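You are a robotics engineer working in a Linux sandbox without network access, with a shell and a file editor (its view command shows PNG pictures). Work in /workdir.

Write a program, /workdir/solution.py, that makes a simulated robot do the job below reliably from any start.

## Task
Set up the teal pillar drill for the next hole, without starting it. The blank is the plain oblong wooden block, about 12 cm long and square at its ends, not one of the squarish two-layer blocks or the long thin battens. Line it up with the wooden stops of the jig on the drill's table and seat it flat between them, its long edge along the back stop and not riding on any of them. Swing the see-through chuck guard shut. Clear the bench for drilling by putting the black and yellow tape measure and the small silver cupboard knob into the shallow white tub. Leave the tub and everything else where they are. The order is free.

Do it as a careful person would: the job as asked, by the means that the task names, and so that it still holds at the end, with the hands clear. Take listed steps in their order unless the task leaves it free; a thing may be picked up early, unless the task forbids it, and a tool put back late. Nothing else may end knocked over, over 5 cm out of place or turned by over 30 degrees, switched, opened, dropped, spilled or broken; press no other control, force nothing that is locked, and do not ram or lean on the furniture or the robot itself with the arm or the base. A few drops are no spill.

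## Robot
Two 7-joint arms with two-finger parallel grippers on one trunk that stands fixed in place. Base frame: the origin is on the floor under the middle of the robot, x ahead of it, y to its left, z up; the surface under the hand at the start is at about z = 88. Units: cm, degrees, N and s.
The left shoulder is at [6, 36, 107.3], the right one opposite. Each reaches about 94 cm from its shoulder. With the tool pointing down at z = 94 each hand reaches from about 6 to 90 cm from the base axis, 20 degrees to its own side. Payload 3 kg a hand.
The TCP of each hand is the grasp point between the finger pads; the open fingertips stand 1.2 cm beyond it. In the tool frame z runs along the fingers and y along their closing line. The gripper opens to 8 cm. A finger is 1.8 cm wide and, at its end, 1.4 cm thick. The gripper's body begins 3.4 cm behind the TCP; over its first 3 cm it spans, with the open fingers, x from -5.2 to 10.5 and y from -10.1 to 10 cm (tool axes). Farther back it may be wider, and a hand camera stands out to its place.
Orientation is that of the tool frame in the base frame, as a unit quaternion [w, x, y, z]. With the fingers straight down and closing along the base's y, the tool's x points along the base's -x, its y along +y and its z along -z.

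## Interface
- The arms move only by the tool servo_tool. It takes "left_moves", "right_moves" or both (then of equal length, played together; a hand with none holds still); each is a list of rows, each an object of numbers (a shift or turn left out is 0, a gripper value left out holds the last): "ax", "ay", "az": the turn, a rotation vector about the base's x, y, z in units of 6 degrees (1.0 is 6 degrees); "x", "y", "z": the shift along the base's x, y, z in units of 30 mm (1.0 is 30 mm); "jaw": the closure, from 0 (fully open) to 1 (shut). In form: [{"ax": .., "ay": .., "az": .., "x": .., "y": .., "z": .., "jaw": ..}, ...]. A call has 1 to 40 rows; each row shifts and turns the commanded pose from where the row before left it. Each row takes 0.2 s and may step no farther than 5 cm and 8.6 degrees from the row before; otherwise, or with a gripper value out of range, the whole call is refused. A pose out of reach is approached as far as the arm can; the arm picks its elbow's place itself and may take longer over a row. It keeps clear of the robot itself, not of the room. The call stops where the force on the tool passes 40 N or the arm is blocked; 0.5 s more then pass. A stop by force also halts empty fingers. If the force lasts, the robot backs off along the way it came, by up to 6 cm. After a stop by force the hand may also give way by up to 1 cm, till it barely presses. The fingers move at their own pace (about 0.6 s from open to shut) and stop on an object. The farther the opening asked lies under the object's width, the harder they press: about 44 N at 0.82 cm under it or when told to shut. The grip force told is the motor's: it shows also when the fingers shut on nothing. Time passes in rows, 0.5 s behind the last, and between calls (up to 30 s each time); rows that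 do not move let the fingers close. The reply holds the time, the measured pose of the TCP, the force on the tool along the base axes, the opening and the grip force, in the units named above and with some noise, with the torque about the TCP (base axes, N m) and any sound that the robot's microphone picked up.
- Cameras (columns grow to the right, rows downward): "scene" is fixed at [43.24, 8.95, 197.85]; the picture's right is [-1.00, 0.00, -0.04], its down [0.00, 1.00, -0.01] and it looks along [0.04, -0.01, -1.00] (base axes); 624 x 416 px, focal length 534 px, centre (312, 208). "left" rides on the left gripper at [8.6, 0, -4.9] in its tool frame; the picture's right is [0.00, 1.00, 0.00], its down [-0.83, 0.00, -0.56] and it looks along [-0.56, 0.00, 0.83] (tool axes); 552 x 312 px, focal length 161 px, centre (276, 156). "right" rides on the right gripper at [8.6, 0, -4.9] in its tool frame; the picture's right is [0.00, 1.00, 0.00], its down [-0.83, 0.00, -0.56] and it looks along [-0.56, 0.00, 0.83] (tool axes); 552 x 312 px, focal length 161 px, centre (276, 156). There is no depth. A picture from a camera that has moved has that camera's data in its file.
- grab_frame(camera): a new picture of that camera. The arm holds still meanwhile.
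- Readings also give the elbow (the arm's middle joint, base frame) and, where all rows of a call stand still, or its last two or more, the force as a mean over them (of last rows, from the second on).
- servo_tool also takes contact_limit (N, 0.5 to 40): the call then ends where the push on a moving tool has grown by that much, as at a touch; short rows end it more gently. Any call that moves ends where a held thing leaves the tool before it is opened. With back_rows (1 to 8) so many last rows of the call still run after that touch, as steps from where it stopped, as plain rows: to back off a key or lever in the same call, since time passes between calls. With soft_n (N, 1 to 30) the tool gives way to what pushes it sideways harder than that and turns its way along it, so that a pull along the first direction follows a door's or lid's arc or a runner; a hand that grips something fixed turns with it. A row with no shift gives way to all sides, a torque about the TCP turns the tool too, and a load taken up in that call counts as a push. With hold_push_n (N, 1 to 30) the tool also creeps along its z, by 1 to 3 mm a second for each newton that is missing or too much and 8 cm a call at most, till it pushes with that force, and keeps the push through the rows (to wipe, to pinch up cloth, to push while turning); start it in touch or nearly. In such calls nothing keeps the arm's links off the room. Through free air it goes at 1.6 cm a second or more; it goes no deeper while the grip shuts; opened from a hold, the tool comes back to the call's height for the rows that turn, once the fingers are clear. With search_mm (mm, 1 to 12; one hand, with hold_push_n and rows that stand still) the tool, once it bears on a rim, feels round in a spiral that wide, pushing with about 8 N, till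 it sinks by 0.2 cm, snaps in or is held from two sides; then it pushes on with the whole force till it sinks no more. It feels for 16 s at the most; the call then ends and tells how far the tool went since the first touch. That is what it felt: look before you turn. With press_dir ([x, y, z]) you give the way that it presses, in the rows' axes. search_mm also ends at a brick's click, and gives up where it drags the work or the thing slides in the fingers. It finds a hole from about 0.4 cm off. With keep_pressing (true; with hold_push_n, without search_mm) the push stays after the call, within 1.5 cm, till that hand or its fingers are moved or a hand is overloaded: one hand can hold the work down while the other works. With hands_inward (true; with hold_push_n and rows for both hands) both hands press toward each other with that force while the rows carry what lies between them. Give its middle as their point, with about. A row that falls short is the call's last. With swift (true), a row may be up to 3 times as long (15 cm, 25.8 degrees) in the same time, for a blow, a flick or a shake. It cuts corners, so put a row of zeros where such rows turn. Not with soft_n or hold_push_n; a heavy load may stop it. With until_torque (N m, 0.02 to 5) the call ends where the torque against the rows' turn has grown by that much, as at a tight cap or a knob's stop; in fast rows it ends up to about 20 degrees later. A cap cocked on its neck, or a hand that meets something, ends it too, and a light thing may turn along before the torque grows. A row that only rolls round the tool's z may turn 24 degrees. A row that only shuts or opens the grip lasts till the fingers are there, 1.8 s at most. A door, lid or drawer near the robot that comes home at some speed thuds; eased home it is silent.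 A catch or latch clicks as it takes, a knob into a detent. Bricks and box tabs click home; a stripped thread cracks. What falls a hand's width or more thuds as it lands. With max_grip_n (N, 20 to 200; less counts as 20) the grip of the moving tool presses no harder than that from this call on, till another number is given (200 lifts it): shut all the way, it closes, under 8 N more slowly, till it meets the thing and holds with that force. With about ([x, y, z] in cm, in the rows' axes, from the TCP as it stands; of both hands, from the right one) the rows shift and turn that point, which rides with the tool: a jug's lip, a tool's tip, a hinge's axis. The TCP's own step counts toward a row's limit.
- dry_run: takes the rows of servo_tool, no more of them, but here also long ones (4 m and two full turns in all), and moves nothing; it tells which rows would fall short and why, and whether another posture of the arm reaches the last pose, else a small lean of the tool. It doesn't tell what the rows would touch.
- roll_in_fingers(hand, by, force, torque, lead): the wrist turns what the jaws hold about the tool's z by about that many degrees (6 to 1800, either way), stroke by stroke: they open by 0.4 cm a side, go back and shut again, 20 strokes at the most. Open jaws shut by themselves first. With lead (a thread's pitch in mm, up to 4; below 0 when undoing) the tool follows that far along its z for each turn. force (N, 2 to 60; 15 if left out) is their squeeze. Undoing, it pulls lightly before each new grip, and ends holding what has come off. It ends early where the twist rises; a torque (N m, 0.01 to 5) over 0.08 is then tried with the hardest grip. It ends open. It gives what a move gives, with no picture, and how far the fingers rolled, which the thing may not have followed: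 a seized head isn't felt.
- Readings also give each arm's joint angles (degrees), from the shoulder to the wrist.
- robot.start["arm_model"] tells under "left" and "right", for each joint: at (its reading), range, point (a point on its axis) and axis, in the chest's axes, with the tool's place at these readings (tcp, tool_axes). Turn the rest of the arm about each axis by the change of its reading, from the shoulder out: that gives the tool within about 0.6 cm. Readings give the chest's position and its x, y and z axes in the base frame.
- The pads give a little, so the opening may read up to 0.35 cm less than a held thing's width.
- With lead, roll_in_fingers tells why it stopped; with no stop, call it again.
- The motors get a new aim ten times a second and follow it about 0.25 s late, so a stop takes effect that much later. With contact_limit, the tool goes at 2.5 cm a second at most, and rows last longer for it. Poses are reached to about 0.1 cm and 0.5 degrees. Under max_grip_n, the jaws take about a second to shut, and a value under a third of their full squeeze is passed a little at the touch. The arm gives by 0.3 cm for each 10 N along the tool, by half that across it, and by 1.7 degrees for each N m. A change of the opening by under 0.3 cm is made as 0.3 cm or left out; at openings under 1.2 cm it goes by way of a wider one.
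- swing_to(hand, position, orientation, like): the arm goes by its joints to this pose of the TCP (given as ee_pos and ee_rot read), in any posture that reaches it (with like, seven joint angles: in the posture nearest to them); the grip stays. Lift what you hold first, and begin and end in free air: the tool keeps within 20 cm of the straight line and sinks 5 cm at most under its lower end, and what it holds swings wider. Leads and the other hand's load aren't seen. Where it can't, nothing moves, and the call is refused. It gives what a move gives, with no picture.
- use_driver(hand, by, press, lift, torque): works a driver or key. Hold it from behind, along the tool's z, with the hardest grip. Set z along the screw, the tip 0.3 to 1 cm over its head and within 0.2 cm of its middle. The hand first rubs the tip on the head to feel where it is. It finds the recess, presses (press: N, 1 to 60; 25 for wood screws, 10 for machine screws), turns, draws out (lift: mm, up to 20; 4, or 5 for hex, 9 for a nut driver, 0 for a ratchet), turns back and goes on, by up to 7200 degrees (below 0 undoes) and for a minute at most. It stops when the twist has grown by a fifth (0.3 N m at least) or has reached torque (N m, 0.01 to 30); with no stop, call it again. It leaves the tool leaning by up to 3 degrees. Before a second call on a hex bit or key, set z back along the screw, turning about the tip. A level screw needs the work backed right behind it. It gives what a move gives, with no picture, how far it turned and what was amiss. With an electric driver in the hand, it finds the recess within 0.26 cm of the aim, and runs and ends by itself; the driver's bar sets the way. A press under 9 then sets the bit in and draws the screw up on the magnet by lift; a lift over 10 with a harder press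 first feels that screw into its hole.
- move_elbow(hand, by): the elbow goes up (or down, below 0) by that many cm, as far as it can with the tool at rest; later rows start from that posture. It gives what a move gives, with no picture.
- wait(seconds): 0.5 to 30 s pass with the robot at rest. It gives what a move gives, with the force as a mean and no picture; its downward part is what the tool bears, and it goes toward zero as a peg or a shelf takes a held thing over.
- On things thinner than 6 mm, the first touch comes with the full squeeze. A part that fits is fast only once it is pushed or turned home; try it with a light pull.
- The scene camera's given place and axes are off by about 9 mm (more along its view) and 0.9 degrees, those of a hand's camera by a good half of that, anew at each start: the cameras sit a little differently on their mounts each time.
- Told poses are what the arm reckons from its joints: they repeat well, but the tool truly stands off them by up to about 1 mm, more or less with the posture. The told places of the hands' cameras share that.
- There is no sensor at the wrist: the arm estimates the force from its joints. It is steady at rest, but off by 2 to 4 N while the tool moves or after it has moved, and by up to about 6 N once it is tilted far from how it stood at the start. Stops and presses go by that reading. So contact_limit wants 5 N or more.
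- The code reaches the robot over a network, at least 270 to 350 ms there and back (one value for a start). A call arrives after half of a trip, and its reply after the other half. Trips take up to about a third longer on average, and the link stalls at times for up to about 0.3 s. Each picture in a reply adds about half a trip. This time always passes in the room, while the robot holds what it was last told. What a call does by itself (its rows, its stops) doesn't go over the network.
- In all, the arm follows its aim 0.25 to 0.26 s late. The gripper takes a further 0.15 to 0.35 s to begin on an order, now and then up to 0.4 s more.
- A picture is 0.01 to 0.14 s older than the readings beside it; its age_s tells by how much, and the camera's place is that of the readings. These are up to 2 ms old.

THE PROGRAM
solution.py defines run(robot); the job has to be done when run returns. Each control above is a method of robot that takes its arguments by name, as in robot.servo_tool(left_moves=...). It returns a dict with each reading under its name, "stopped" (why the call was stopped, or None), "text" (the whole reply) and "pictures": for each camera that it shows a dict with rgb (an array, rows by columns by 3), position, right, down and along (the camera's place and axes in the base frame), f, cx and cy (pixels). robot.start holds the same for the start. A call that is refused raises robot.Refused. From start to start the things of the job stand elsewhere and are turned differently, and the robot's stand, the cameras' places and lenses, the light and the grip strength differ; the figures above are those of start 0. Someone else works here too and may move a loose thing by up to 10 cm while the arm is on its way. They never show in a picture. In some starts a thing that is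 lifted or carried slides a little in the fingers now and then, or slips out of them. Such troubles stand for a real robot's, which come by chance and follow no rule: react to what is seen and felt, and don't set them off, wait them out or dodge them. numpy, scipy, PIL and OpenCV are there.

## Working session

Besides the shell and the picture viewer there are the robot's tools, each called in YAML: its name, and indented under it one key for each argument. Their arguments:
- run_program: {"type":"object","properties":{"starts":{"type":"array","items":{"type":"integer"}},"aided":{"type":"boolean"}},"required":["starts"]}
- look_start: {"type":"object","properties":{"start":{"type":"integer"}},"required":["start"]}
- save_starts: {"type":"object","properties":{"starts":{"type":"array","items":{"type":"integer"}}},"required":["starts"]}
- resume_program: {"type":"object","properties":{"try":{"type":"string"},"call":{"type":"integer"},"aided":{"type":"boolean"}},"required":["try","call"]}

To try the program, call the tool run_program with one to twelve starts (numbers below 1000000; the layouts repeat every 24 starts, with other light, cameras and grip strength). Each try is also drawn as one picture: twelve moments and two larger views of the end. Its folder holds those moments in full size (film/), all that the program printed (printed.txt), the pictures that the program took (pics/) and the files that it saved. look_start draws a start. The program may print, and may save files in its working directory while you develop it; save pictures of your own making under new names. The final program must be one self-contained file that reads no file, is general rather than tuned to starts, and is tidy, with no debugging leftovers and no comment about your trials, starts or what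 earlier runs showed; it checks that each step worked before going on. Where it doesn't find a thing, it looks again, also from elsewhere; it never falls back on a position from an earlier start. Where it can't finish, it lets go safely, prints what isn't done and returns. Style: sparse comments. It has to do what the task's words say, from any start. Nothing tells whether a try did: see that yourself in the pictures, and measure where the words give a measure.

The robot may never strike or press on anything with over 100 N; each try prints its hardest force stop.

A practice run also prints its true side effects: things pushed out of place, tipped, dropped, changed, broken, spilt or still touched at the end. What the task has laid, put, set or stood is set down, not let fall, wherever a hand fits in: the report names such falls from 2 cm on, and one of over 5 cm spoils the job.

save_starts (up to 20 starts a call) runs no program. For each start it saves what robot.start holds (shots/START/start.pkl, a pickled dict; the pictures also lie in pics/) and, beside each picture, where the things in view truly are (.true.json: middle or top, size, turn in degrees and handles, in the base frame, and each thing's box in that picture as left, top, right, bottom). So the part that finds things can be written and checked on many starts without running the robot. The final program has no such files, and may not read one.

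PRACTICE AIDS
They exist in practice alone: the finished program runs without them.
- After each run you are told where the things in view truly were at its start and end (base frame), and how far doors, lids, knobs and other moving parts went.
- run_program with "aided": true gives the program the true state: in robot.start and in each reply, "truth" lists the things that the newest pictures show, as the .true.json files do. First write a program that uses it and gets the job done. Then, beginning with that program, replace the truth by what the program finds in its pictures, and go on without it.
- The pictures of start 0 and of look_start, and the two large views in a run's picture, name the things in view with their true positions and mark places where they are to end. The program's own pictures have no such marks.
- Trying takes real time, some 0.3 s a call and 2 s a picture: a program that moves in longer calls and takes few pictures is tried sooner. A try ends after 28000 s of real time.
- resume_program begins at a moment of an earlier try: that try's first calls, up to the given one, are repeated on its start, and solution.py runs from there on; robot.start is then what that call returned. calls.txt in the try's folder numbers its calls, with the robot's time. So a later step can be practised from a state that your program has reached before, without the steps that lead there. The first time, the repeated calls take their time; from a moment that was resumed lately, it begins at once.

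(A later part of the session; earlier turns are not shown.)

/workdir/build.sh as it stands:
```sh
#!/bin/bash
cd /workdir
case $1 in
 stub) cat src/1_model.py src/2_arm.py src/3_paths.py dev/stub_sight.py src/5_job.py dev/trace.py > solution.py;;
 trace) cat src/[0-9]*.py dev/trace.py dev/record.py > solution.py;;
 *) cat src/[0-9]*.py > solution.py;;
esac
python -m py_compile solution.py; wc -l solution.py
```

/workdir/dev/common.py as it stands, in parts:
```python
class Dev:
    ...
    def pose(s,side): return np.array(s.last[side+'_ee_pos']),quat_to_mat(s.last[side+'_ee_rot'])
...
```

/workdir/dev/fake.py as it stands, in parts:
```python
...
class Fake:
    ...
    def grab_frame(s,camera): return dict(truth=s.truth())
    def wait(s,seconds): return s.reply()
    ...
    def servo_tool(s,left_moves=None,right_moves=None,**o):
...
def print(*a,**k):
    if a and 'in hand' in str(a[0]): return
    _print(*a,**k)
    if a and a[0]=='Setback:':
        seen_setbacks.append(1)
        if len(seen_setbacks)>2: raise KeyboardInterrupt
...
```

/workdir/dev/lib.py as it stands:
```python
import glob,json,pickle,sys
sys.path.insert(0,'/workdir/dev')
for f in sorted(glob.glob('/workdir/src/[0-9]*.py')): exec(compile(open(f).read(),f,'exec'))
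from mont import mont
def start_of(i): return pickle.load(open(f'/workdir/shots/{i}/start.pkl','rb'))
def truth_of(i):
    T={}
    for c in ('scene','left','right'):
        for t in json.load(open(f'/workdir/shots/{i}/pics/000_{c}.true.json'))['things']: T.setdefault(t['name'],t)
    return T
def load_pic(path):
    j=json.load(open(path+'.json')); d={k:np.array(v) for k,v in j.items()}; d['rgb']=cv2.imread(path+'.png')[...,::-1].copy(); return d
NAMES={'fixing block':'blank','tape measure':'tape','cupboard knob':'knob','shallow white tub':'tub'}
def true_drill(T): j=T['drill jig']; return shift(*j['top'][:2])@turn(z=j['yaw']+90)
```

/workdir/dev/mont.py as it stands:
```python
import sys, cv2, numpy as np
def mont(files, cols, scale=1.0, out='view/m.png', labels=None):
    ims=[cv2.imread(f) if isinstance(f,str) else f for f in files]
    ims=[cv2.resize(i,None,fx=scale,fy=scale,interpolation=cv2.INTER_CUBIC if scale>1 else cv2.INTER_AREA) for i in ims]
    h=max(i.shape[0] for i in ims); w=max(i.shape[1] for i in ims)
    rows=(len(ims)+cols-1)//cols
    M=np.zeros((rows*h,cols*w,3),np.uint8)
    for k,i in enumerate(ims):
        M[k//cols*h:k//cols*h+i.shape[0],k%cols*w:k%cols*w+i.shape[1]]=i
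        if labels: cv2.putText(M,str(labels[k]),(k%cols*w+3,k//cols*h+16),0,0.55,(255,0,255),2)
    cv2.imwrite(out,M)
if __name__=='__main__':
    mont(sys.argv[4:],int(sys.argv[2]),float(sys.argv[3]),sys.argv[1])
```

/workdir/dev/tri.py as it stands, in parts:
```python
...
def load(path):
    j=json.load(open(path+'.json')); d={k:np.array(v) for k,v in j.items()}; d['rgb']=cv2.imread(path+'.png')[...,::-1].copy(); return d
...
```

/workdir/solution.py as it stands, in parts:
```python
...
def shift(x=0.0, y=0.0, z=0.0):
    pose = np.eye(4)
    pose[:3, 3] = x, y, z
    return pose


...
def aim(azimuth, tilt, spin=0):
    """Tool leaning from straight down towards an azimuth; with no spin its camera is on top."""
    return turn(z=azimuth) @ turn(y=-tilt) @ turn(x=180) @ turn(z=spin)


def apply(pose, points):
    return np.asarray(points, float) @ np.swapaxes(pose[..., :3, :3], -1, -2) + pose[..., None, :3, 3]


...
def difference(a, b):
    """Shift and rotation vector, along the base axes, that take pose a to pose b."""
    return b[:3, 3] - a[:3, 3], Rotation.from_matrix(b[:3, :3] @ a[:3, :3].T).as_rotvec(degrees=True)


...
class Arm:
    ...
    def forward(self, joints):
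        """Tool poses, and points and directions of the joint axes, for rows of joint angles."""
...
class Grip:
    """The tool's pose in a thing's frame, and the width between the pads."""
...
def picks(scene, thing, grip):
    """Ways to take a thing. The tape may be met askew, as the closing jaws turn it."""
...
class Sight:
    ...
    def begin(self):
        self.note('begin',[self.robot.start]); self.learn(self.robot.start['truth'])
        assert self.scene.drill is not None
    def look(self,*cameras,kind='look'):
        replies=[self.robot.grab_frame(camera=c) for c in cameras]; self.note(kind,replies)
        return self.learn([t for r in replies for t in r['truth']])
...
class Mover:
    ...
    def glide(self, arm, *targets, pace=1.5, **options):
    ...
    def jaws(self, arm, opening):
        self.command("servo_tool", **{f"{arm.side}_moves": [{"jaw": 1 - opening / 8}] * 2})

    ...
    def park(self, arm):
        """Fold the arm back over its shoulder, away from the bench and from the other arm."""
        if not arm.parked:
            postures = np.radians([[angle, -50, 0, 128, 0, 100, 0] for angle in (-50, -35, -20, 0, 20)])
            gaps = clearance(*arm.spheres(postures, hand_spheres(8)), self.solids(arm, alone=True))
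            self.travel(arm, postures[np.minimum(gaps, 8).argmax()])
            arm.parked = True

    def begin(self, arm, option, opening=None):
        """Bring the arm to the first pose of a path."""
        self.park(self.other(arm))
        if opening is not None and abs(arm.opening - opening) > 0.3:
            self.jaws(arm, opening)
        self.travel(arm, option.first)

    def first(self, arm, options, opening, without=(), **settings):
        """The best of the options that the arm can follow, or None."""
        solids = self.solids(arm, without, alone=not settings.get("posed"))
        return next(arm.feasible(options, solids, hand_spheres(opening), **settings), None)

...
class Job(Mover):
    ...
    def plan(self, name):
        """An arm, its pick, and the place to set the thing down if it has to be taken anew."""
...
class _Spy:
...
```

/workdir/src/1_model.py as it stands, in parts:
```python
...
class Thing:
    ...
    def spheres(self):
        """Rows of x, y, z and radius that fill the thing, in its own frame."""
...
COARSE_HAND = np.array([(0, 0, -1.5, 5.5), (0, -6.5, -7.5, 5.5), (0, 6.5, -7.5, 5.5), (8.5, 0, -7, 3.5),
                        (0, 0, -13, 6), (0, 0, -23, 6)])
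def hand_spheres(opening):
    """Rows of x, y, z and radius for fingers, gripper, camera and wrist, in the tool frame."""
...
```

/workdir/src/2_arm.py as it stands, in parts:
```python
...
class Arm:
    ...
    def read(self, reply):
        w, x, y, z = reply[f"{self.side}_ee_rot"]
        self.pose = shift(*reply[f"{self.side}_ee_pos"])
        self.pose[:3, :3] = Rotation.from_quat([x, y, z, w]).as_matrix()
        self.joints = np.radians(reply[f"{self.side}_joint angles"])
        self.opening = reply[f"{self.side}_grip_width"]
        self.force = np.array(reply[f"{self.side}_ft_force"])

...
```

```bash
cd /workdir; sed -n 25,110p runs/006_start0/calls.txt | cut -c1-260; ls runs/006_start0 | head -60
```

```text
25 40.0 s grab_frame
26 44.1 s servo_tool
27 45.7 s swing_to
28 46.1 s grab_frame
29 46.8 s grab_frame
30 49.9 s servo_tool
31 50.3 s grab_frame
32 50.9 s grab_frame
33 54.1 s servo_tool
34 56.8 s servo_tool
35 58.6 s servo_tool
36 60.0 s wait
37 62.1 s swing_to
38 63.5 s wait
39 63.9 s grab_frame
40 64.5 s grab_frame
41 66.8 s servo_tool
42 69.5 s servo_tool
43 70.9 s wait
44 72.6 s servo_tool
45 74.7 s servo_tool
46 75.0 s grab_frame
47 75.6 s grab_frame
48 80.2 s swing_to
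49 81.8 s swing_to
50 84.1 s swing_to
51 86.1 s swing_to
52 88.3 s servo_tool
53 90.3 s swing_to
54 92.3 s swing_to
55 94.4 s swing_to
56 94.9 s grab_frame
57 95.5 s grab_frame
58 98.7 s servo_tool
59 99.1 s grab_frame
60 99.7 s grab_frame
61 102.8 s servo_tool
62 105.3 s servo_tool
63 107.2 s servo_tool
64 108.6 s wait
65 109.0 s grab_frame
66 109.6 s grab_frame
67 110.2 s grab_frame
68 114.6 s servo_tool
69 116.0 s swing_to
70 117.5 s swing_to
71 118.0 s grab_frame
72 118.5 s grab_frame
73 121.6 s servo_tool
74 122.0 s grab_frame
75 122.6 s grab_frame
76 125.8 s servo_tool
77 128.1 s servo_tool
78 130.0 s servo_tool
79 131.4 s wait
80 133.9 s swing_to
81 135.9 s swing_to
82 137.9 s swing_to
83 139.6 s swing_to
84 140.0 s grab_frame
85 140.6 s grab_frame
86 141.1 s grab_frame
87 143.8 s swing_to
88 145.6 s swing_to
89 147.4 s swing_to
90 148.8 s swing_to
91 150.2 s wait
92 150.6 s grab_frame
93 151.2 s grab_frame
94 151.9 s grab_frame
95 156.5 s swing_to
96 158.6 s swing_to
97 160.6 s swing_to
98 162.5 s servo_tool
99 164.4 s swing_to
100 166.6 s swing_to
101 168.5 s swing_to
102 169.3 s grab_frame
103 169.9 s grab_frame
104 170.5 s grab_frame
105 174.8 s swing_to
106 175.7 s grab_frame
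107 176.3 s grab_frame
108 176.9 s grab_frame
109 180.3 s grab_frame
110 181.0 s grab_frame
calls.txt
film
film.png
pics
printed.txt
solution.py
```

View /workdir/runs/006_start0/film.png

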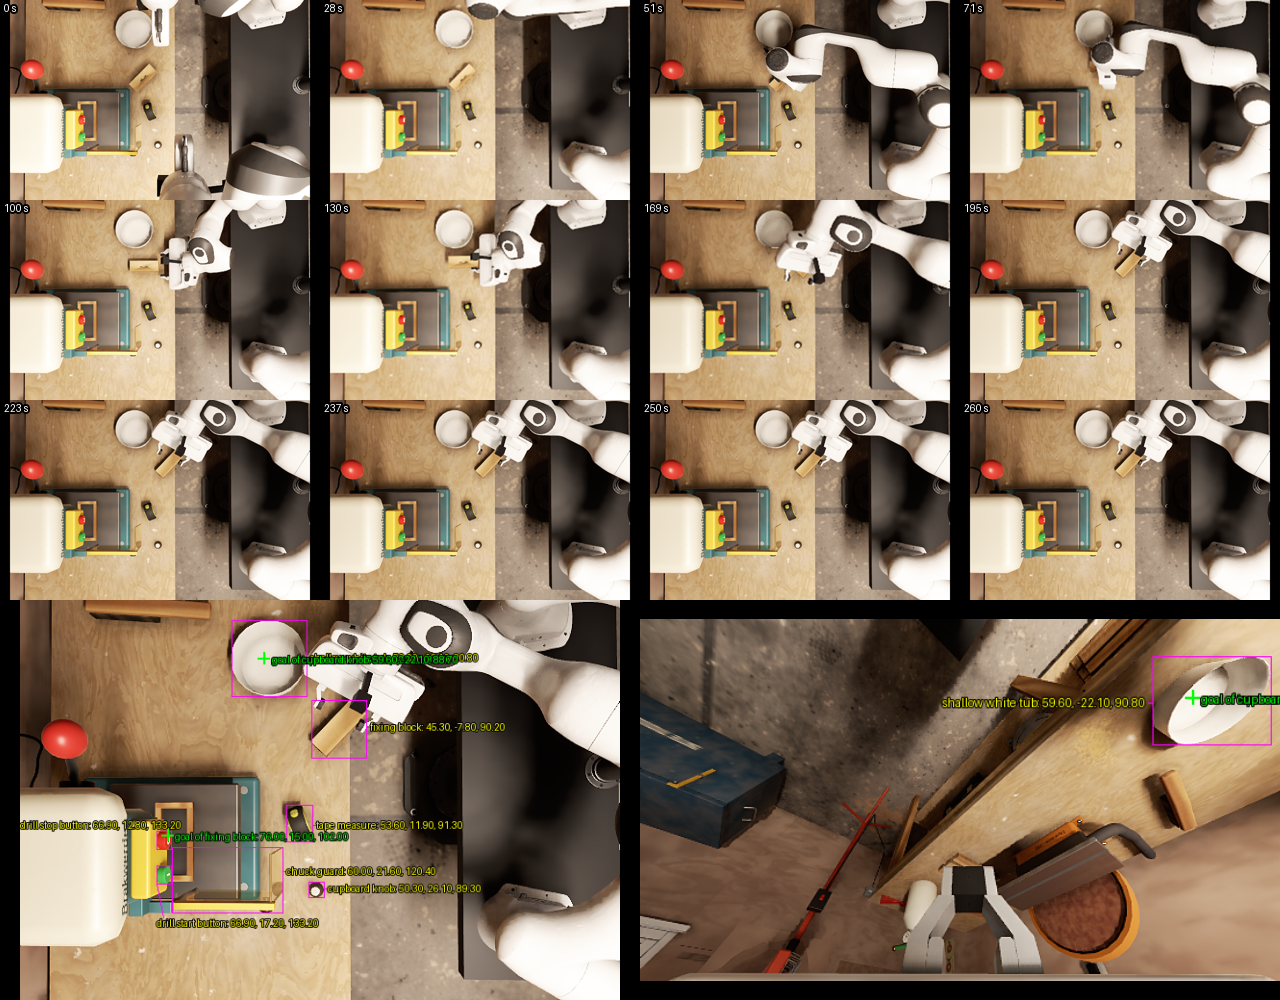

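```bash
cd /workdir; find / -name 'look0*.pkl' 2>/dev/null | head -3; ls runs/006_start0/pics | tr '\n' ' ' | cut -c1-1500; cd runs/006_start0/pics; python /workdir/dev/mont.py /workdir/view/a.png 3 1.1 028_left.png 031_left.png 039_left.png 046_left.png 056_right.png 059_right.png 066_right.png 074_right.png 085_right.png; cat 039_left.json
```

```text
000_left.json 000_left.png 000_right.json 000_right.png 000_scene.json 000_scene.png 006_left.json 006_left.png 007_right.json 007_right.png 008_scene.json 008_scene.png 016_right.json 016_right.png 017_scene.json 017_scene.png 029_left.json 029_left.png 031_scene.json 031_scene.png 035_left.json 035_left.png 036_scene.json 036_scene.png 038_left.json 038_left.png 039_scene.json 039_scene.png 048_left.json 048_left.png 049_scene.json 049_scene.png 056_left.json 056_left.png 057_scene.json 057_scene.png 069_right.json 069_right.png 070_scene.json 070_scene.png 072_right.json 072_right.png 073_scene.json 073_scene.png 079_left.json 079_left.png 080_right.json 080_right.png 081_scene.json 081_scene.png 086_right.json 086_right.png 087_scene.json 087_scene.png 089_right.json 089_right.png 090_scene.json 090_scene.png 101_left.json 101_left.png 102_right.json 102_right.png 103_scene.json 103_scene.png 110_left.json 110_left.png 111_right.json 111_right.png 112_scene.json 112_scene.png 122_left.json 122_left.png 124_right.json 124_right.png 125_scene.json 125_scene.png 128_left.json 128_left.png 129_right.json 129_right.png 130_scene.json 130_scene.png 132_left.json 132_left.png 133_right.json 133_right.png 134_scene.json 134_scene.png 136_left.json 136_left.png 137_right.json 137_right.png 138_scene.json 138_scene.png 140_left.json 140_left.png 141_right.json 141_right.png 142_scene.json 142_scene.png 144_left.json 144_left.png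 145_right.json 145_right.png 146_scene.json 146_scene[ WARN:0@0.009] global loadsave.cpp:275 findDecoder imread_('028_left.png'): can't open/read file: check file path/integrity
[ WARN:0@0.009] global loadsave.cpp:275 findDecoder imread_('031_left.png'): can't open/read file: check file path/integrity
[ WARN:0@0.009] global loadsave.cpp:275 findDecoder imread_('039_left.png'): can't open/read file: check file path/integrity
[ WARN:0@0.009] global loadsave.cpp:275 findDecoder imread_('046_left.png'): can't open/read file: check file path/integrity
[ WARN:0@0.009] global loadsave.cpp:275 findDecoder imread_('056_right.png'): can't open/read file: check file path/integrity
[ WARN:0@0.009] global loadsave.cpp:275 findDecoder imread_('059_right.png'): can't open/read file: check file path/integrity
[ WARN:0@0.009] global loadsave.cpp:275 findDecoder imread_('066_right.png'): can't open/read file: check file path/integrity
[ WARN:0@0.009] global loadsave.cpp:275 findDecoder imread_('074_right.png'): can't open/read file: check file path/integrity
[ WARN:0@0.009] global loadsave.cpp:275 findDecoder imread_('085_right.png'): can't open/read file: check file path/integrity
Traceback (most recent call last):
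  File "/workdir/dev/mont.py", line 13, in <module>
    mont(sys.argv[4:],int(sys.argv[2]),float(sys.argv[3]),sys.argv[1])
    ~~~~^^^^^^^^^^^^^^^^^^^^^^^^^^^^^^^^^^^^^^^^^^^^^^^^^^^^^^^^^^^^^^
  File "/workdir/dev/mont.py", line 4, in mont
    ims=[cv2.resize(i,None,fx=scale,fy=scale,interpolation=cv2.INTER_CUBIC if scale>1 else cv2.INTER_AREA) for i in ims]
         ~~~~~~~~~~^^^^^^^^^^^^^^^^^^^^^^^^^^^^^^^^^^^^^^^^^^^^^^^^^^^^^^^^^^^^^^^^^^^^^^^^^^^^^^^^^^^^^^^
cv2.error: OpenCV(4.12.0) /io/opencv/modules/imgproc/src/resize.cpp:4208: error: (-215:Assertion failed) !ssize.empty() in function 'resize'

cat: 039_left.json: No such file or directory
```

View /workdir/view/a.png

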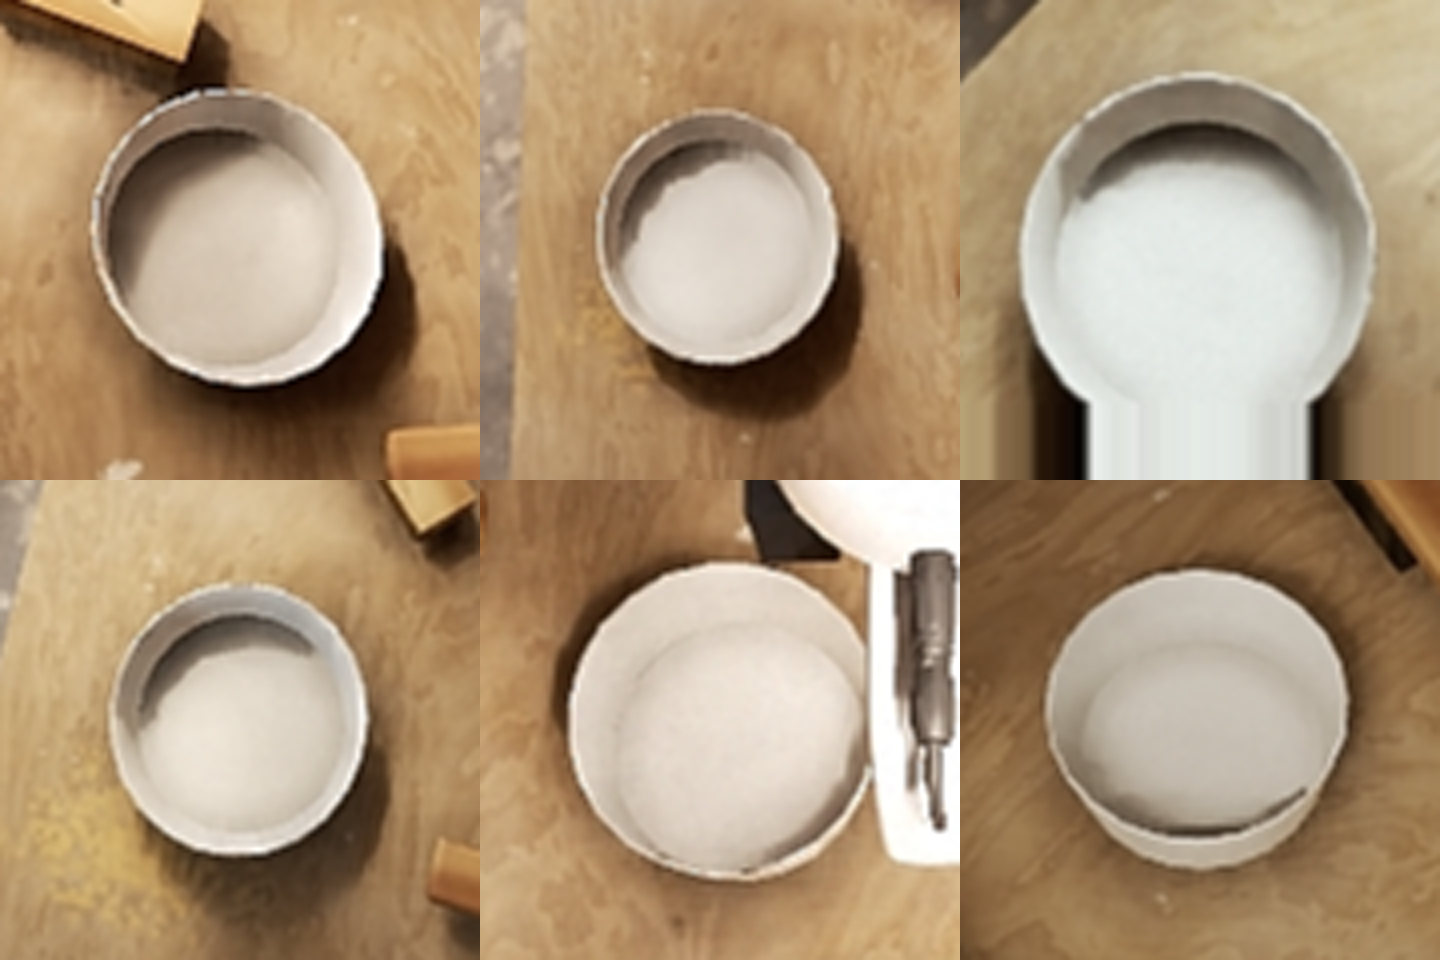

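```bash
cd /workdir/runs/006_start0/pics; python /workdir/dev/mont.py /workdir/view/a.png 3 1.1 035_left.png 038_left.png 048_left.png 056_left.png 069_right.png 072_right.png 080_right.png 089_right.png 102_right.png; cat 048_left.json | tr -d '\n ' | cut -c1-600; ls | grep -v -E '_(left|right|scene)\.(png|json)'
```

```text
{"position":[44.44,-7.04,100.7],"right":[-0.0017,1.0,0.0037],"down":[0.8265,-0.0006,0.5631],"along":[0.5631,0.004,-0.8265],"f":161.4,"cx":276.0,"cy":156.0,"age_s":0.094}
```

View /workdir/view/a.png

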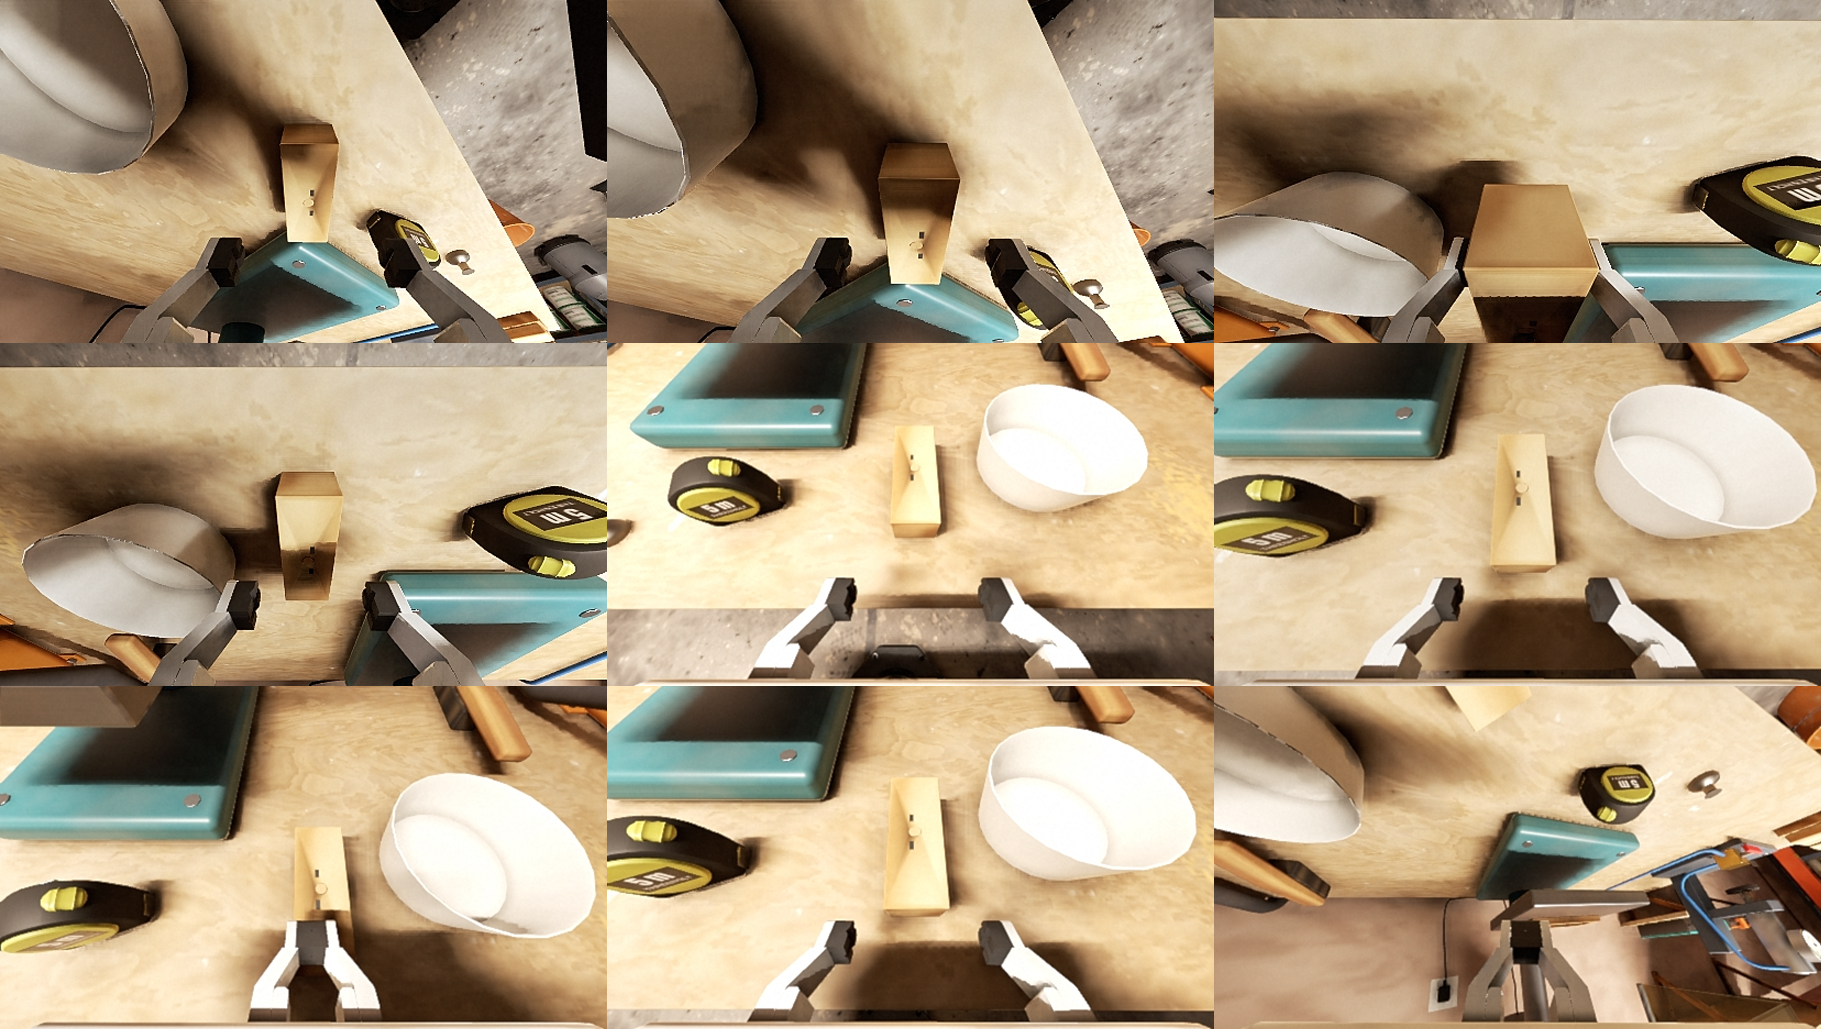

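```bash
cd /workdir; cat > dev/exp_grip.py <<'E'
def run(robot):
    robot=_Spy(robot); j=Job(robot); j.sight.begin()
    for ext in ('json','txt','npy','npz','bin','pkl','csv','log'): open('probe.'+ext,'w').write('[1]')
    j.sight.look('scene')
    if 'blank' not in j.scene.things:
        for a in j.arms: j.park(a)
        j.sight.look('scene')
    def report(arm):
        r=robot.grab_frame(camera=arm.side); t=[t for t in r['truth'] if t['name']=='fixing block']
        w=robot.wait(seconds=0.5)
        if t: t=t[0]; print('      in tool',apply(inv(arm.pose),[t['centre']])[0].round(2),'tilt',t['tilt'],t['foot_top_z'],'grip',w[arm.side+'_grip_force'],w[arm.side+'_grip_width'],w[arm.side+'_ft_force'])
    for back,up,tilt in ((4.3,1.0,59),(3.6,0.6,62),(0,0.6,0)):
        j.sight.look('scene'); thing=j.scene.things['blank']
        grip=Grip(0,shift(-back,0,up)@aim(0,tilt),4.4)
        found=[(a,j.first(a,picks(j.scene,thing,grip),7.4,['blank'])) for a in j.arms]; found=[f for f in found if f[1]]
        print('TRY',back,up,tilt,len(found))
        if not found: continue
        arm,o=found[0]
        j.begin(arm,o,7.4); j.glide(arm,o.keys[1]); j.jaws(arm,0); report(arm)
        j.glide(arm,shift(z=2)@o.keys[1],pace=.5); report(arm)
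        if arm.opening>4:
            robot.wait(seconds=5); report(arm)
            j.glide(arm,shift(z=4)@o.keys[1],shift(z=2)@o.keys[1],shift(z=4)@o.keys[1],pace=1.5); report(arm)
        j.glide(arm,o.keys[1],contact_limit=8,pace=.4); j.jaws(arm,7.4); j.glide(arm,o.keys[0]); j.sight.look(arm.side)
E
./build.sh stub; cat dev/exp_grip.py >> solution.py
```

```text
1011 solution.py
```

run_program:
  starts: [3,5]
  aided: true

```text
start 3: the program ran to its end; ended at 105 s after 65 calls; force stops 0; side effects: none; picture: runs/007_start3/film.png
truly, at the start (base frame, cm): fixing block middle [59.2, -17.3, 90.2], turned -11.0 degrees; drill jig top [92.6, -21.9, 102.0], turned -135.0 degrees; chuck guard middle [86.0, -5.9, 120.4], turned to 90.0 degrees (shut 0.0, open 100.0); tape measure middle [67.9, -11.6, 91.3], turned 3.0 degrees; shallow white tub middle [74.0, -49.5, 90.8], turned 129.0 degrees; cupboard knob middle [71.5, 0.6, 89.3], turned -180.0 degrees; drill feed lever middle [85.5, -29.3, 138.2], turned to -0.0 degrees (shut 0.0, open 95.0); drill stop button middle [84.7, -17.1, 133.2], slid to -0.0 (shut 0.0, open 0.4); drill start button middle [87.8, -13.9, 133.2], slid to -0.0 (shut 0.0, open 0.4)
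truly, at the end (base frame, cm): fixing block middle [59.2, -17.3, 90.2], turned -11.0 degrees; drill jig top [92.6, -21.9, 102.0], turned -135.0 degrees; chuck guard middle [86.0, -5.9, 120.4], turned to 90.0 degrees (shut 0.0, open 100.0); tape measure middle [67.9, -11.6, 91.3], turned 3.0 degrees; shallow white tub middle [74.0, -49.5, 90.8], turned 129.0 degrees; cupboard knob middle [71.5, 0.6, 89.3], turned -180.0 degrees; first block hole bottom middle [59.2, -17.3, 92.2], slid to 0.0 (shut 0.0, open 2.4); drill chuck middle [92.6, -21.9, 120.4], turned to 0.0 degrees (shut 0.0, open 360.0); drill stop button middle [84.7, -17.1, 133.2], slid to -0.0 (shut 0.0, open 0.4); drill start button middle [87.8, -13.9, 133.2], slid to -0.0 (shut 0.0, open 0.4)
truly, parts that move: chuck guard turns from 0 (shut) to 100 (open) degrees: 90 at the start, 90 to 90 on the way, 90 at the end; drill feed lever turns from 0 (shut) to 95 (open) degrees: -0 at the start, -0 to -0 on the way, -0 at the end; drill stop button slides from 0 (shut) to 4 (open) mm: -0 at the start, -0 to -0 on the way, -0 at the end; drill start button slides from 0 (shut) to 4 (open) mm: -0 at the start, -0 to -0 on the way, -0 at the end; drill quill slides from 0 (shut) to 65 (open) mm: -0 at the start, -0 to -0 on the way, -0 at the end; drill chuck turns from 0 (shut) to 360 (open) degrees: 0 at the start, 0 to 0 on the way, 0 at the end; first block hole bottom slides from 0 (shut) to 24 (open) mm: 0 at the start, 0 to 0 on the way, 0 at the end
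1.0, 1.3]
      in tool [ 1.28 -0.02  4.22] tilt 1 [89.9, 94.5] grip 20.9 4.41 [1.1, 1.0, 1.4]
    servo r [-30.5  -22.78  95.11] w 4.41 F [-0.  2.  1.] lim None rows 6  
      in tool [ 1.33 -0.01  4.15] tilt 0 [91.8, 96.3] grip 21.2 4.41 [-0.5, 1.7, 1.1]
    servo r [-30.42 -22.74  91.28] w 4.41 F [1. 1. 2.] lim 8 rows 10  
    servo r [-30.42 -22.74  91.28] w 7.39 F [0. 1. 2.] lim None rows 2  
    servo r [-36.83 -27.2   95.81] w 7.39 F [0. 0. 2.] lim None rows 6  
TRY 3.6 0.6 62 2
    swing r [-36.54 -26.6   95.04] w 7.39 F [0. 0. 4.] dq 0  
    servo r [-29.88 -22.35  90.75] w 7.39 F [1. 2. 3.] lim None rows 6  
    servo r [-29.91 -22.36  90.76] w 4.41 F [0. 2. 3.] lim None rows 2  
      in tool [ 1.21 -0.03  3.47] tilt 0 [88.0, 92.4] grip 21.2 4.41 [0.2, 2.0, 3.6]
    servo r [-29.9  -22.33  92.78] w 4.41 F [-0.  2.  3.] lim None rows 5  
      in tool [ 1.28 -0.    3.41] tilt 0 [90.1, 94.5] grip 21.2 4.41 [0.2, 1.8, 2.7]
      in tool [ 1.28 -0.    3.41] tilt 0 [90.0, 94.5] grip 20.7 4.41 [0.1, 1.7, 2.7]
    servo r [-29.83 -22.27  94.81] w 4.41 F [-0.  2.  2.] lim None rows 6  
      in tool [ 1.23 -0.01  3.44] tilt 0 [92.0, 96.5] grip 21.2 4.41 [-0.4, 2.0, 1.7]
    servo r [-29.92 -22.39  90.85] w 4.41 F [-0.  2.  3.] lim 8 rows 11  
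    servo r [-29.95 -22.42  90.87] w 7.39 F [-1.  3.  3.] lim None rows 2  
    servo r [-36.58 -26.64  94.97] w 7.39 F [-1.  1.  3.] lim None rows 6  
TRY 0 0.6 0 2
    swing r [-29.78 -25.29  97.36] w 7.39 F [1. 2. 1.] dq 0  
    swing r [-27.87 -22.13  99.6 ] w 7.39 F [ 1.  1. -1.] dq 2  
    swing r [-26.95 -20.45  99.81] w 7.39 F [-1. -0.  0.] dq 2  
    servo r [-26.96 -20.44  90.78] w 7.39 F [-1. -0. -1.] lim None rows 7  
    servo r [-26.96 -20.46  90.77] w 4.41 F [-1. -0. -1.] lim None rows 2  
      in tool [-0.03  0.01  0.57] tilt 0 [88.0, 92.4] grip 20.7 4.41 [-1.2, -0.2, -1.2]
    servo r [-26.92 -20.46  92.81] w 4.41 F [-1.  1. -2.] lim None rows 5  
      in tool [-0.09  0.05  0.61] tilt 0 [90.0, 94.5] grip 20.8 4.41 [-1.5, 0.8, -1.3]
      in tool [-0.09  0.05  0.61] tilt 0 [90.0, 94.5] grip 21.6 4.41 [-1.4, 0.8, -1.4]
    servo r [-26.9  -20.42  94.79] w 4.41 F [-0.  1. -2.] lim None rows 6  
      in tool [-0.05  0.03  0.59] tilt 0 [92.0, 96.5] grip 20.4 4.41 [-0.4, 1.5, -1.2]
    servo r [-26.92 -20.36  90.81] w 4.41 F [ 1.  0. -1.] lim 8 rows 10  
    servo r [-26.92 -20.36  90.83] w 7.39 F [1. 0. 0.] lim None rows 2  
    servo r [-26.95 -20.43  99.76] w 7.39 F [-0.  1. -1.] lim None rows 6

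start 5: the program ran to its end; ended at 104 s after 66 calls; force stops 0; side effects: none; picture: runs/007_start5/film.png
truly, at the start (base frame, cm): fixing block middle [79.8, -13.1, 90.2], turned -166.0 degrees; drill jig top [81.0, 15.0, 102.0], turned -90.0 degrees; chuck guard middle [65.0, 21.6, 120.4], turned to 90.0 degrees (shut 0.0, open 100.0); tape measure middle [58.3, 6.2, 91.3], turned 140.0 degrees; shallow white tub middle [61.4, -35.2, 90.8], turned -82.0 degrees; cupboard knob middle [51.2, 9.3, 89.3], turned 165.0 degrees; drill start button middle [71.9, 17.2, 133.2], slid to -0.0 (shut 0.0, open 0.4); drill stop button middle [71.9, 12.8, 133.2], slid to -0.0 (shut 0.0, open 0.4); drill quill middle [81.0, 15.0, 128.3], slid to -0.0 (shut 0.0, open 6.5); drill feed lever middle [81.2, 4.7, 138.2], turned to -0.0 degrees (shut 0.0, open 95.0); drill chuck middle [81.0, 15.0, 120.4], turned to 0.0 degrees (shut 0.0, open 360.0)
truly, at the end (base frame, cm): fixing block middle [79.4, -12.8, 90.2], turned -167.0 degrees; drill jig top [81.0, 15.0, 102.0], turned -90.0 degrees; chuck guard middle [65.0, 21.6, 120.4], turned to 90.0 degrees (shut 0.0, open 100.0); tape measure middle [58.3, 6.2, 91.3], turned 140.0 degrees; shallow white tub middle [61.4, -35.2, 90.8], turned -82.0 degrees; cupboard knob middle [51.2, 9.3, 89.3], turned 165.0 degrees; first block hole bottom middle [79.4, -12.8, 92.2], slid to 0.0 (shut 0.0, open 2.4); bench brush middle [90.5, -38.6, 90.6], turned -5.0 degrees; drill chuck middle [81.0, 15.0, 120.4], turned to 0.0 degrees (shut 0.0, open 360.0); pillar drill cord middle [111.7, 5.1, 99.3]; drill quill middle [81.0, 15.0, 128.3], slid to -0.0 (shut 0.0, open 6.5); drill feed lever middle [81.2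, 4.7, 138.2], turned to -0.0 degrees (shut 0.0, open 95.0); drill stop button middle [71.9, 12.8, 133.2], slid to -0.0 (shut 0.0, open 0.4); pillar drill plug middle [119.7, -5.0, 116.0], turned -90.0 degrees
truly, parts that move: chuck guard turns from 0 (shut) to 100 (open) degrees: 90 at the start, 90 to 90 on the way, 90 at the end; drill start button slides from 0 (shut) to 4 (open) mm: -0 at the start, -0 to -0 on the way, -0 at the end; drill stop button slides from 0 (shut) to 4 (open) mm: -0 at the start, -0 to -0 on the way, -0 at the end; drill quill slides from 0 (shut) to 65 (open) mm: -0 at the start, -0 to -0 on the way, -0 at the end; drill feed lever turns from 0 (shut) to 95 (open) degrees: -0 at the start, -0 to -0 on the way, -0 at the end; drill chuck turns from 0 (shut) to 360 (open) degrees: 0 at the start, 0 to 0 on the way, 0 at the end; first block hole bottom slides from 0 (shut) to 24 (open) mm: 0 at the start, 0 to 0 on the way, 0 at the end
2.2]
    servo r [ -5.36 -29.14  95.3 ] w 4.43 F [-0.  0. -2.] lim None rows 6  
      in tool [ 1.34 -0.01  4.19] tilt 1 [92.1, 96.5] grip 20.5 4.43 [-0.1, 0.5, -1.3]
    servo r [ -5.34 -29.1   91.19] w 4.39 F [-1. -1.  1.] lim 8 rows 11  
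    servo r [ -5.36 -29.15  91.24] w 7.42 F [-1.  0.  1.] lim None rows 2  
    servo r [-12.88 -31.05  95.79] w 7.42 F [1. 1. 1.] lim None rows 6  
TRY 3.6 0.6 62 2
    swing r [-12.44 -30.91  95.05] w 7.42 F [ 0. -0.  2.] dq 1  
    servo r [ -4.71 -28.9   90.79] w 7.42 F [-1.  0.  2.] lim None rows 7  
    servo r [ -4.65 -28.95  90.81] w 4.39 F [-1.  0.  2.] lim None rows 2  
      in tool [1.18 0.03 3.51] tilt 0 [88.0, 92.4] grip 20.8 4.39 [-1.1, 0.2, 2.1]
    servo r [ -4.66 -28.99  92.75] w 4.39 F [-1.  1. -2.] lim None rows 4  
      in tool [1.25 0.   3.49] tilt 0 [90.0, 94.4] grip 20.5 4.39 [-0.9, 0.8, -2.1]
      in tool [1.25 0.   3.49] tilt 0 [89.9, 94.4] grip 21.1 4.39 [-0.9, 0.9, -2.0]
    servo r [ -4.73 -28.96  94.73] w 4.39 F [-1.  1. -1.] lim None rows 6  
      in tool [1.22 0.03 3.46] tilt 0 [92.0, 96.5] grip 21.4 4.39 [-0.6, 0.6, -0.6]
    servo r [ -4.74 -28.94  90.92] w 4.39 F [0. 0. 1.] lim 8 rows 10  
    servo r [ -4.73 -28.95  90.91] w 7.42 F [-0.  0.  1.] lim None rows 2  
    servo r [-12.42 -30.86  95.03] w 7.42 F [ 1. -0. -1.] lim None rows 6  
TRY 0 0.6 0 1
    swing r [  0.7  -30.87 104.23] w 7.42 F [-2.  2.  2.] dq 2  
    swing r [  3.77 -33.9  103.57] w 7.42 F [0. 1. 2.] dq 1  
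    swing r [ -1.2  -28.18  99.8 ] w 7.42 F [ 0. -1.  1.] dq 2  
    servo r [ -1.2  -28.16  90.83] w 7.42 F [-0.  0.  4.] lim None rows 7  
    servo r [ -1.22 -28.17  90.81] w 4.39 F [-0. -1.  4.] lim None rows 2  
      in tool [-0.01 -0.03  0.61] tilt 0 [88.0, 92.4] grip 20.9 4.39 [0.3, 0.0, 3.1]
    servo r [ -1.2  -28.29  92.76] w 4.39 F [ 1.  1. -1.] lim None rows 4  
      in tool [ 0.   -0.01  0.56] tilt 0 [90.0, 94.4] grip 21.1 4.39 [1.1, 0.6, -0.5]
      in tool [ 0.   -0.01  0.56] tilt 0 [90.0, 94.4] grip 21.0 4.39 [1.2, 0.7, -0.6]
    servo r [ -1.2  -28.17  94.88] w 4.43 F [1. 0. 1.] lim None rows 6  
      in tool [0.35 0.25 4.58] tilt 3 [88.0, 92.6] grip 11.6 0.0 [0.8, 0.1, 1.4]
    servo r [ -1.18 -28.19  94.75] w 0.00 F [1. 0. 2.] lim 8 rows 11 stopped in row 1 (right hand): the held thing left the tool; the commanded pose is now the measured one 
    servo r [ -1.18 -28.19  94.75] w 7.34 F [1. 0. 1.] lim None rows 2  
    servo r [ -1.16 -28.15  99.84] w 7.34 F [1. 1. 0.] lim None rows 4
```

```bash
cd /workdir; ls runs/007_start3; cat > dev/exp_swing.py <<'E'
def run(robot):
    robot=_Spy(robot)
    print(list(robot.start))
    if 'arm_model' not in robot.start:
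        import pickle; robot.start['arm_model']=pickle.loads(MODEL)
    r=robot.wait(seconds=.5)
    for k,v in r.items(): robot.start.setdefault(k,v)
    j=Job(robot); j.sight.look('scene','left'); j.arms[0].parked=True
    cmd=j.command
    def command(control,**a):
        try: return cmd(control,**a)
        except Setback as e:
            arm=[x for x in j.arms if x.side==a['hand']][0]
            print('REFUSED',np.degrees(arm.joints).round(),np.round(a['like']),np.round(a['position'],1),arm.pose[:3,3].round(1))
            goal=arm.forward(np.radians(a['like'])[None])[0][0]; m,s=difference(arm.pose,goal)
            d=robot.dry_run(**{arm.side+'_moves':[dict(zip(("x","y","z","ax","ay","az"),(np.r_[m/3,s/6]/8).tolist()))]*8}); print(d['text'])
            a.pop('like')
            try: print(cmd(control,**a),np.degrees(arm.joints).round())
            except Setback as e2: print('again',e2); print(j.glide(arm,goal),np.degrees(arm.joints).round())
    j.command=command
    arm,take,place=j.plan('blank'); print(arm.side,np.degrees(take.first).round(),take.detail)
    j.begin(arm,take,7.4)
    j.glide(arm,take.keys[1])
    for n in (None,200,100,20,200):
        r=robot.servo_tool(**{arm.side+'_moves':[{'jaw':1}]*3},**({} if n is None else dict(max_grip_n=n))); r=robot.wait(seconds=1); print(n,r[arm.side+'_grip_force'],r[arm.side+'_grip_width'])
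    print(r['text'])
E
./build.sh stub; python - <<'E' >> solution.py
import pickle
print('MODEL=',repr(pickle.dumps(pickle.load(open('/workdir/shots/0/start.pkl','rb'))['arm_model'])))
E
cat dev/exp_swing.py >> solution.py
```

```text
calls.txt
film
film.png
pics
printed.txt
probe.bin
probe.csv
probe.json
probe.log
probe.npy
probe.npz
probe.pkl
probe.txt
solution.py
1011 solution.py
```

resume_program:
  try: "006_start0"
  call: 105
  aided: true

```text
start 0: the program ran to its end; ended at 205 s after 18 calls; force stops 0; side effects: fixing block is still touched; picture: runs/008_start0/film.png
truly, at the start (base frame, cm): fixing block middle [56.3, -2.2, 90.2], turned 45.0 degrees; drill jig top [76.0, 15.0, 102.0], turned -90.0 degrees; chuck guard middle [60.0, 21.6, 120.4], turned to 90.0 degrees (shut 0.0, open 100.0); tape measure middle [53.6, 11.9, 91.3], turned -70.0 degrees; shallow white tub middle [59.6, -22.1, 90.8], turned -9.0 degrees; cupboard knob middle [50.3, 26.1, 89.3], turned 32.0 degrees; drill start button middle [66.9, 17.2, 133.2], slid to -0.0 (shut 0.0, open 0.4); drill stop button middle [66.9, 12.8, 133.2], slid to -0.0 (shut 0.0, open 0.4); drill feed lever middle [76.2, 4.7, 138.2], turned to -0.0 degrees (shut 0.0, open 95.0); drill quill middle [76.0, 15.0, 128.3], slid to -0.0 (shut 0.0, open 6.5); drill chuck middle [76.0, 15.0, 120.4], turned to 0.0 degrees (shut 0.0, open 360.0); drill speed dial middle [82.0, 22.7, 133.5], turned to 0.0 degrees (shut 0.0, open 90.0)
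truly, at the end (base frame, cm): fixing block middle [45.3, -7.7, 90.2], turned 46.0 degrees; drill jig top [76.0, 15.0, 102.0], turned -90.0 degrees; chuck guard middle [60.0, 21.6, 120.4], turned to 90.0 degrees (shut 0.0, open 100.0); tape measure middle [53.6, 11.9, 91.3], turned -70.0 degrees; shallow white tub middle [59.6, -22.1, 90.8], turned -9.0 degrees; cupboard knob middle [50.3, 26.1, 89.3], turned 32.0 degrees
truly, parts that move: chuck guard turns from 0 (shut) to 100 (open) degrees: 90 at the start, 90 to 90 on the way, 90 at the end; drill start button slides from 0 (shut) to 4 (open) mm: -0 at the start, -0 to -0 on the way, -0 at the end; drill stop button slides from 0 (shut) to 4 (open) mm: -0 at the start, -0 to -0 on the way, -0 at the end; drill feed lever turns from 0 (shut) to 95 (open) degrees: -0 at the start, -0 to -0 on the way, -0 at the end; drill quill slides from 0 (shut) to 65 (open) mm: -0 at the start, -0 to -0 on the way, -0 at the end; drill chuck turns from 0 (shut) to 360 (open) degrees: 0 at the start, 0 to 0 on the way, 0 at the end; drill speed dial turns from 0 (shut) to 90 (open) degrees: 0 at the start, 0 to 0 on the way, 0 at the end; air clamp valve turns from 0 (shut) to 90 (open) degrees: -0 at the start, -0 to -0 on the way, -0 at the end
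['stopped', 'text', 't', 'left_ee_pos', 'left_ee_rot', 'left_ft_force', 'left_moment', 'left_grip_width', 'left_grip_force', 'left_joint angles', 'left_elbow', 'right_ee_pos', 'right_ee_rot', 'right_ft_force', 'right_moment', 'right_grip_width', 'right_grip_force', 'right_joint angles', 'right_elbow', 'chest position', 'chest axes', 'truth', 'pictures', 'arm_model']
plan blank
left [-64. -51. 125.  94. -15.  78. -63.] Grip(cost=0, pose=array([[ 5.15038075e-01, -1.04972719e-16,  8.57167301e-01,
        -4.30000000e+00],
       [ 0.00000000e+00, -1.00000000e+00, -1.22464680e-16,
         0.00000000e+00],
       [ 8.57167301e-01,  6.30739730e-17, -5.15038075e-01,
         1.00000000e+00],
       [ 0.00000000e+00,  0.00000000e+00,  0.00000000e+00,
         1.00000000e+00]]), width=4.4, inserts=True)
REFUSED [-60. -53. 107.  98. -11.  80. -57.] [-64. -51. 125.  94. -15.  78. -63.] [ 37.  -16.4  95.8] [ 44.5  -8.3 105.4]
left hand would fall short: row 6, 7, 8 (row 6: the arm would meet the other arm; short by 1.8 cm and 3.0 degrees; no clear posture reaches the last pose from here; it does with the tool turned by [-11.0, 10.0, 0.0] degrees about the base axes)
again swing_to was refused: it found no way there; nothing moved
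    servo l [-36.05 -28.18  99.68] w 7.37 F [0. 2. 4.] lim None rows 10  
None [-84. -34. 150.  95. -36.  87. -46.]
    servo l [-33.69 -25.81  91.14] w 7.37 F [ 2. -1.  3.] lim None rows 7  
None 44.2 4.41
200 43.9 4.41
100 44.2 4.41
20 21.8 4.41
200 43.4 4.41
t: 204.8
left_ee_pos: [42.33, -10.85, 91.16]
left_ee_rot: [-0.193, 0.8, 0.341, 0.455]
left_ft_force: [1.1, -0.1, 2.6]
left_mean force: [1.19, -0.16, 2.63]
left_moment: [-0.12, 0.16, 0.22]
left_grip_width: 4.41
left_grip_force: 43.4
left_joint angles: [-78.7, -41.7, 139.7, 102.9, -30.9, 70.2, -52.7]
left_elbow: [6.19, 9.68, 126.7]
right_ee_pos: [22.95, -56.28, 129.6]
right_ee_rot: [0.017, 0.422, 0.906, -0.008]
right_ft_force: [-0.1, -1.5, -1.1]
right_mean force: [-0.09, -1.59, -1.09]
right_moment: [0.23, 0.14, 0.09]
right_grip_width: 0.0
right_grip_force: 33.9
right_joint angles: [-48.1, -50.1, -1.0, 128.1, -0.8, 99.9, 1.0]
right_elbow: [-6.79, -22.0, 133.91]
chest position: [-0.01, -0.0, 107.29]
chest axes: [[1.0, 0.0, 0.0], [0.0, 1.0, 0.0], [0.0, 0.0, 1.0]]
```

```bash
cd /workdir; cat > dev/t1.py <<'E'
exec(open('/workdir/dev/lib.py').read())
s=start_of(0); L,R=Arm('left',s),Arm('right',s)
cr,rr=R.spheres(np.radians([[-48.1,-50.1,-1.0,128.1,-0.8,99.9,1.0]]),COARSE_HAND); cr=np.r_[cr[0],[R.shoulder,R.shoulder-[0,0,12]]]; rr=np.r_[rr,8,8]
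for q in ([-64,-51,125,94,-15,78,-63],[-60,-53,107,98,-11,80,-57],[-84,-34,150,95,-36,87,-46]):
    c,r=L.spheres(np.radians([q]),hand_spheres(7.4)); d=norm(c[0][:,None]-cr,axis=2)-r[:,None]-rr
    i,k=np.unravel_index(d.argmin(),d.shape); print(d.min().round(1),i-len(hand_spheres(1)),k-6,c[0,i].round(),cr[k].round(), d[:,-2].min().round(1))
E
python dev/t1.py
```

```text
4.3 -1 13 [ 23. -31. 108.] [  6. -36. 107.] 4.3
6.5 5 2 [  5.  -3. 126.] [ -4. -19. 134.] 15.7
7.7 -1 13 [ 25. -30. 112.] [  6. -36. 107.] 7.7
```

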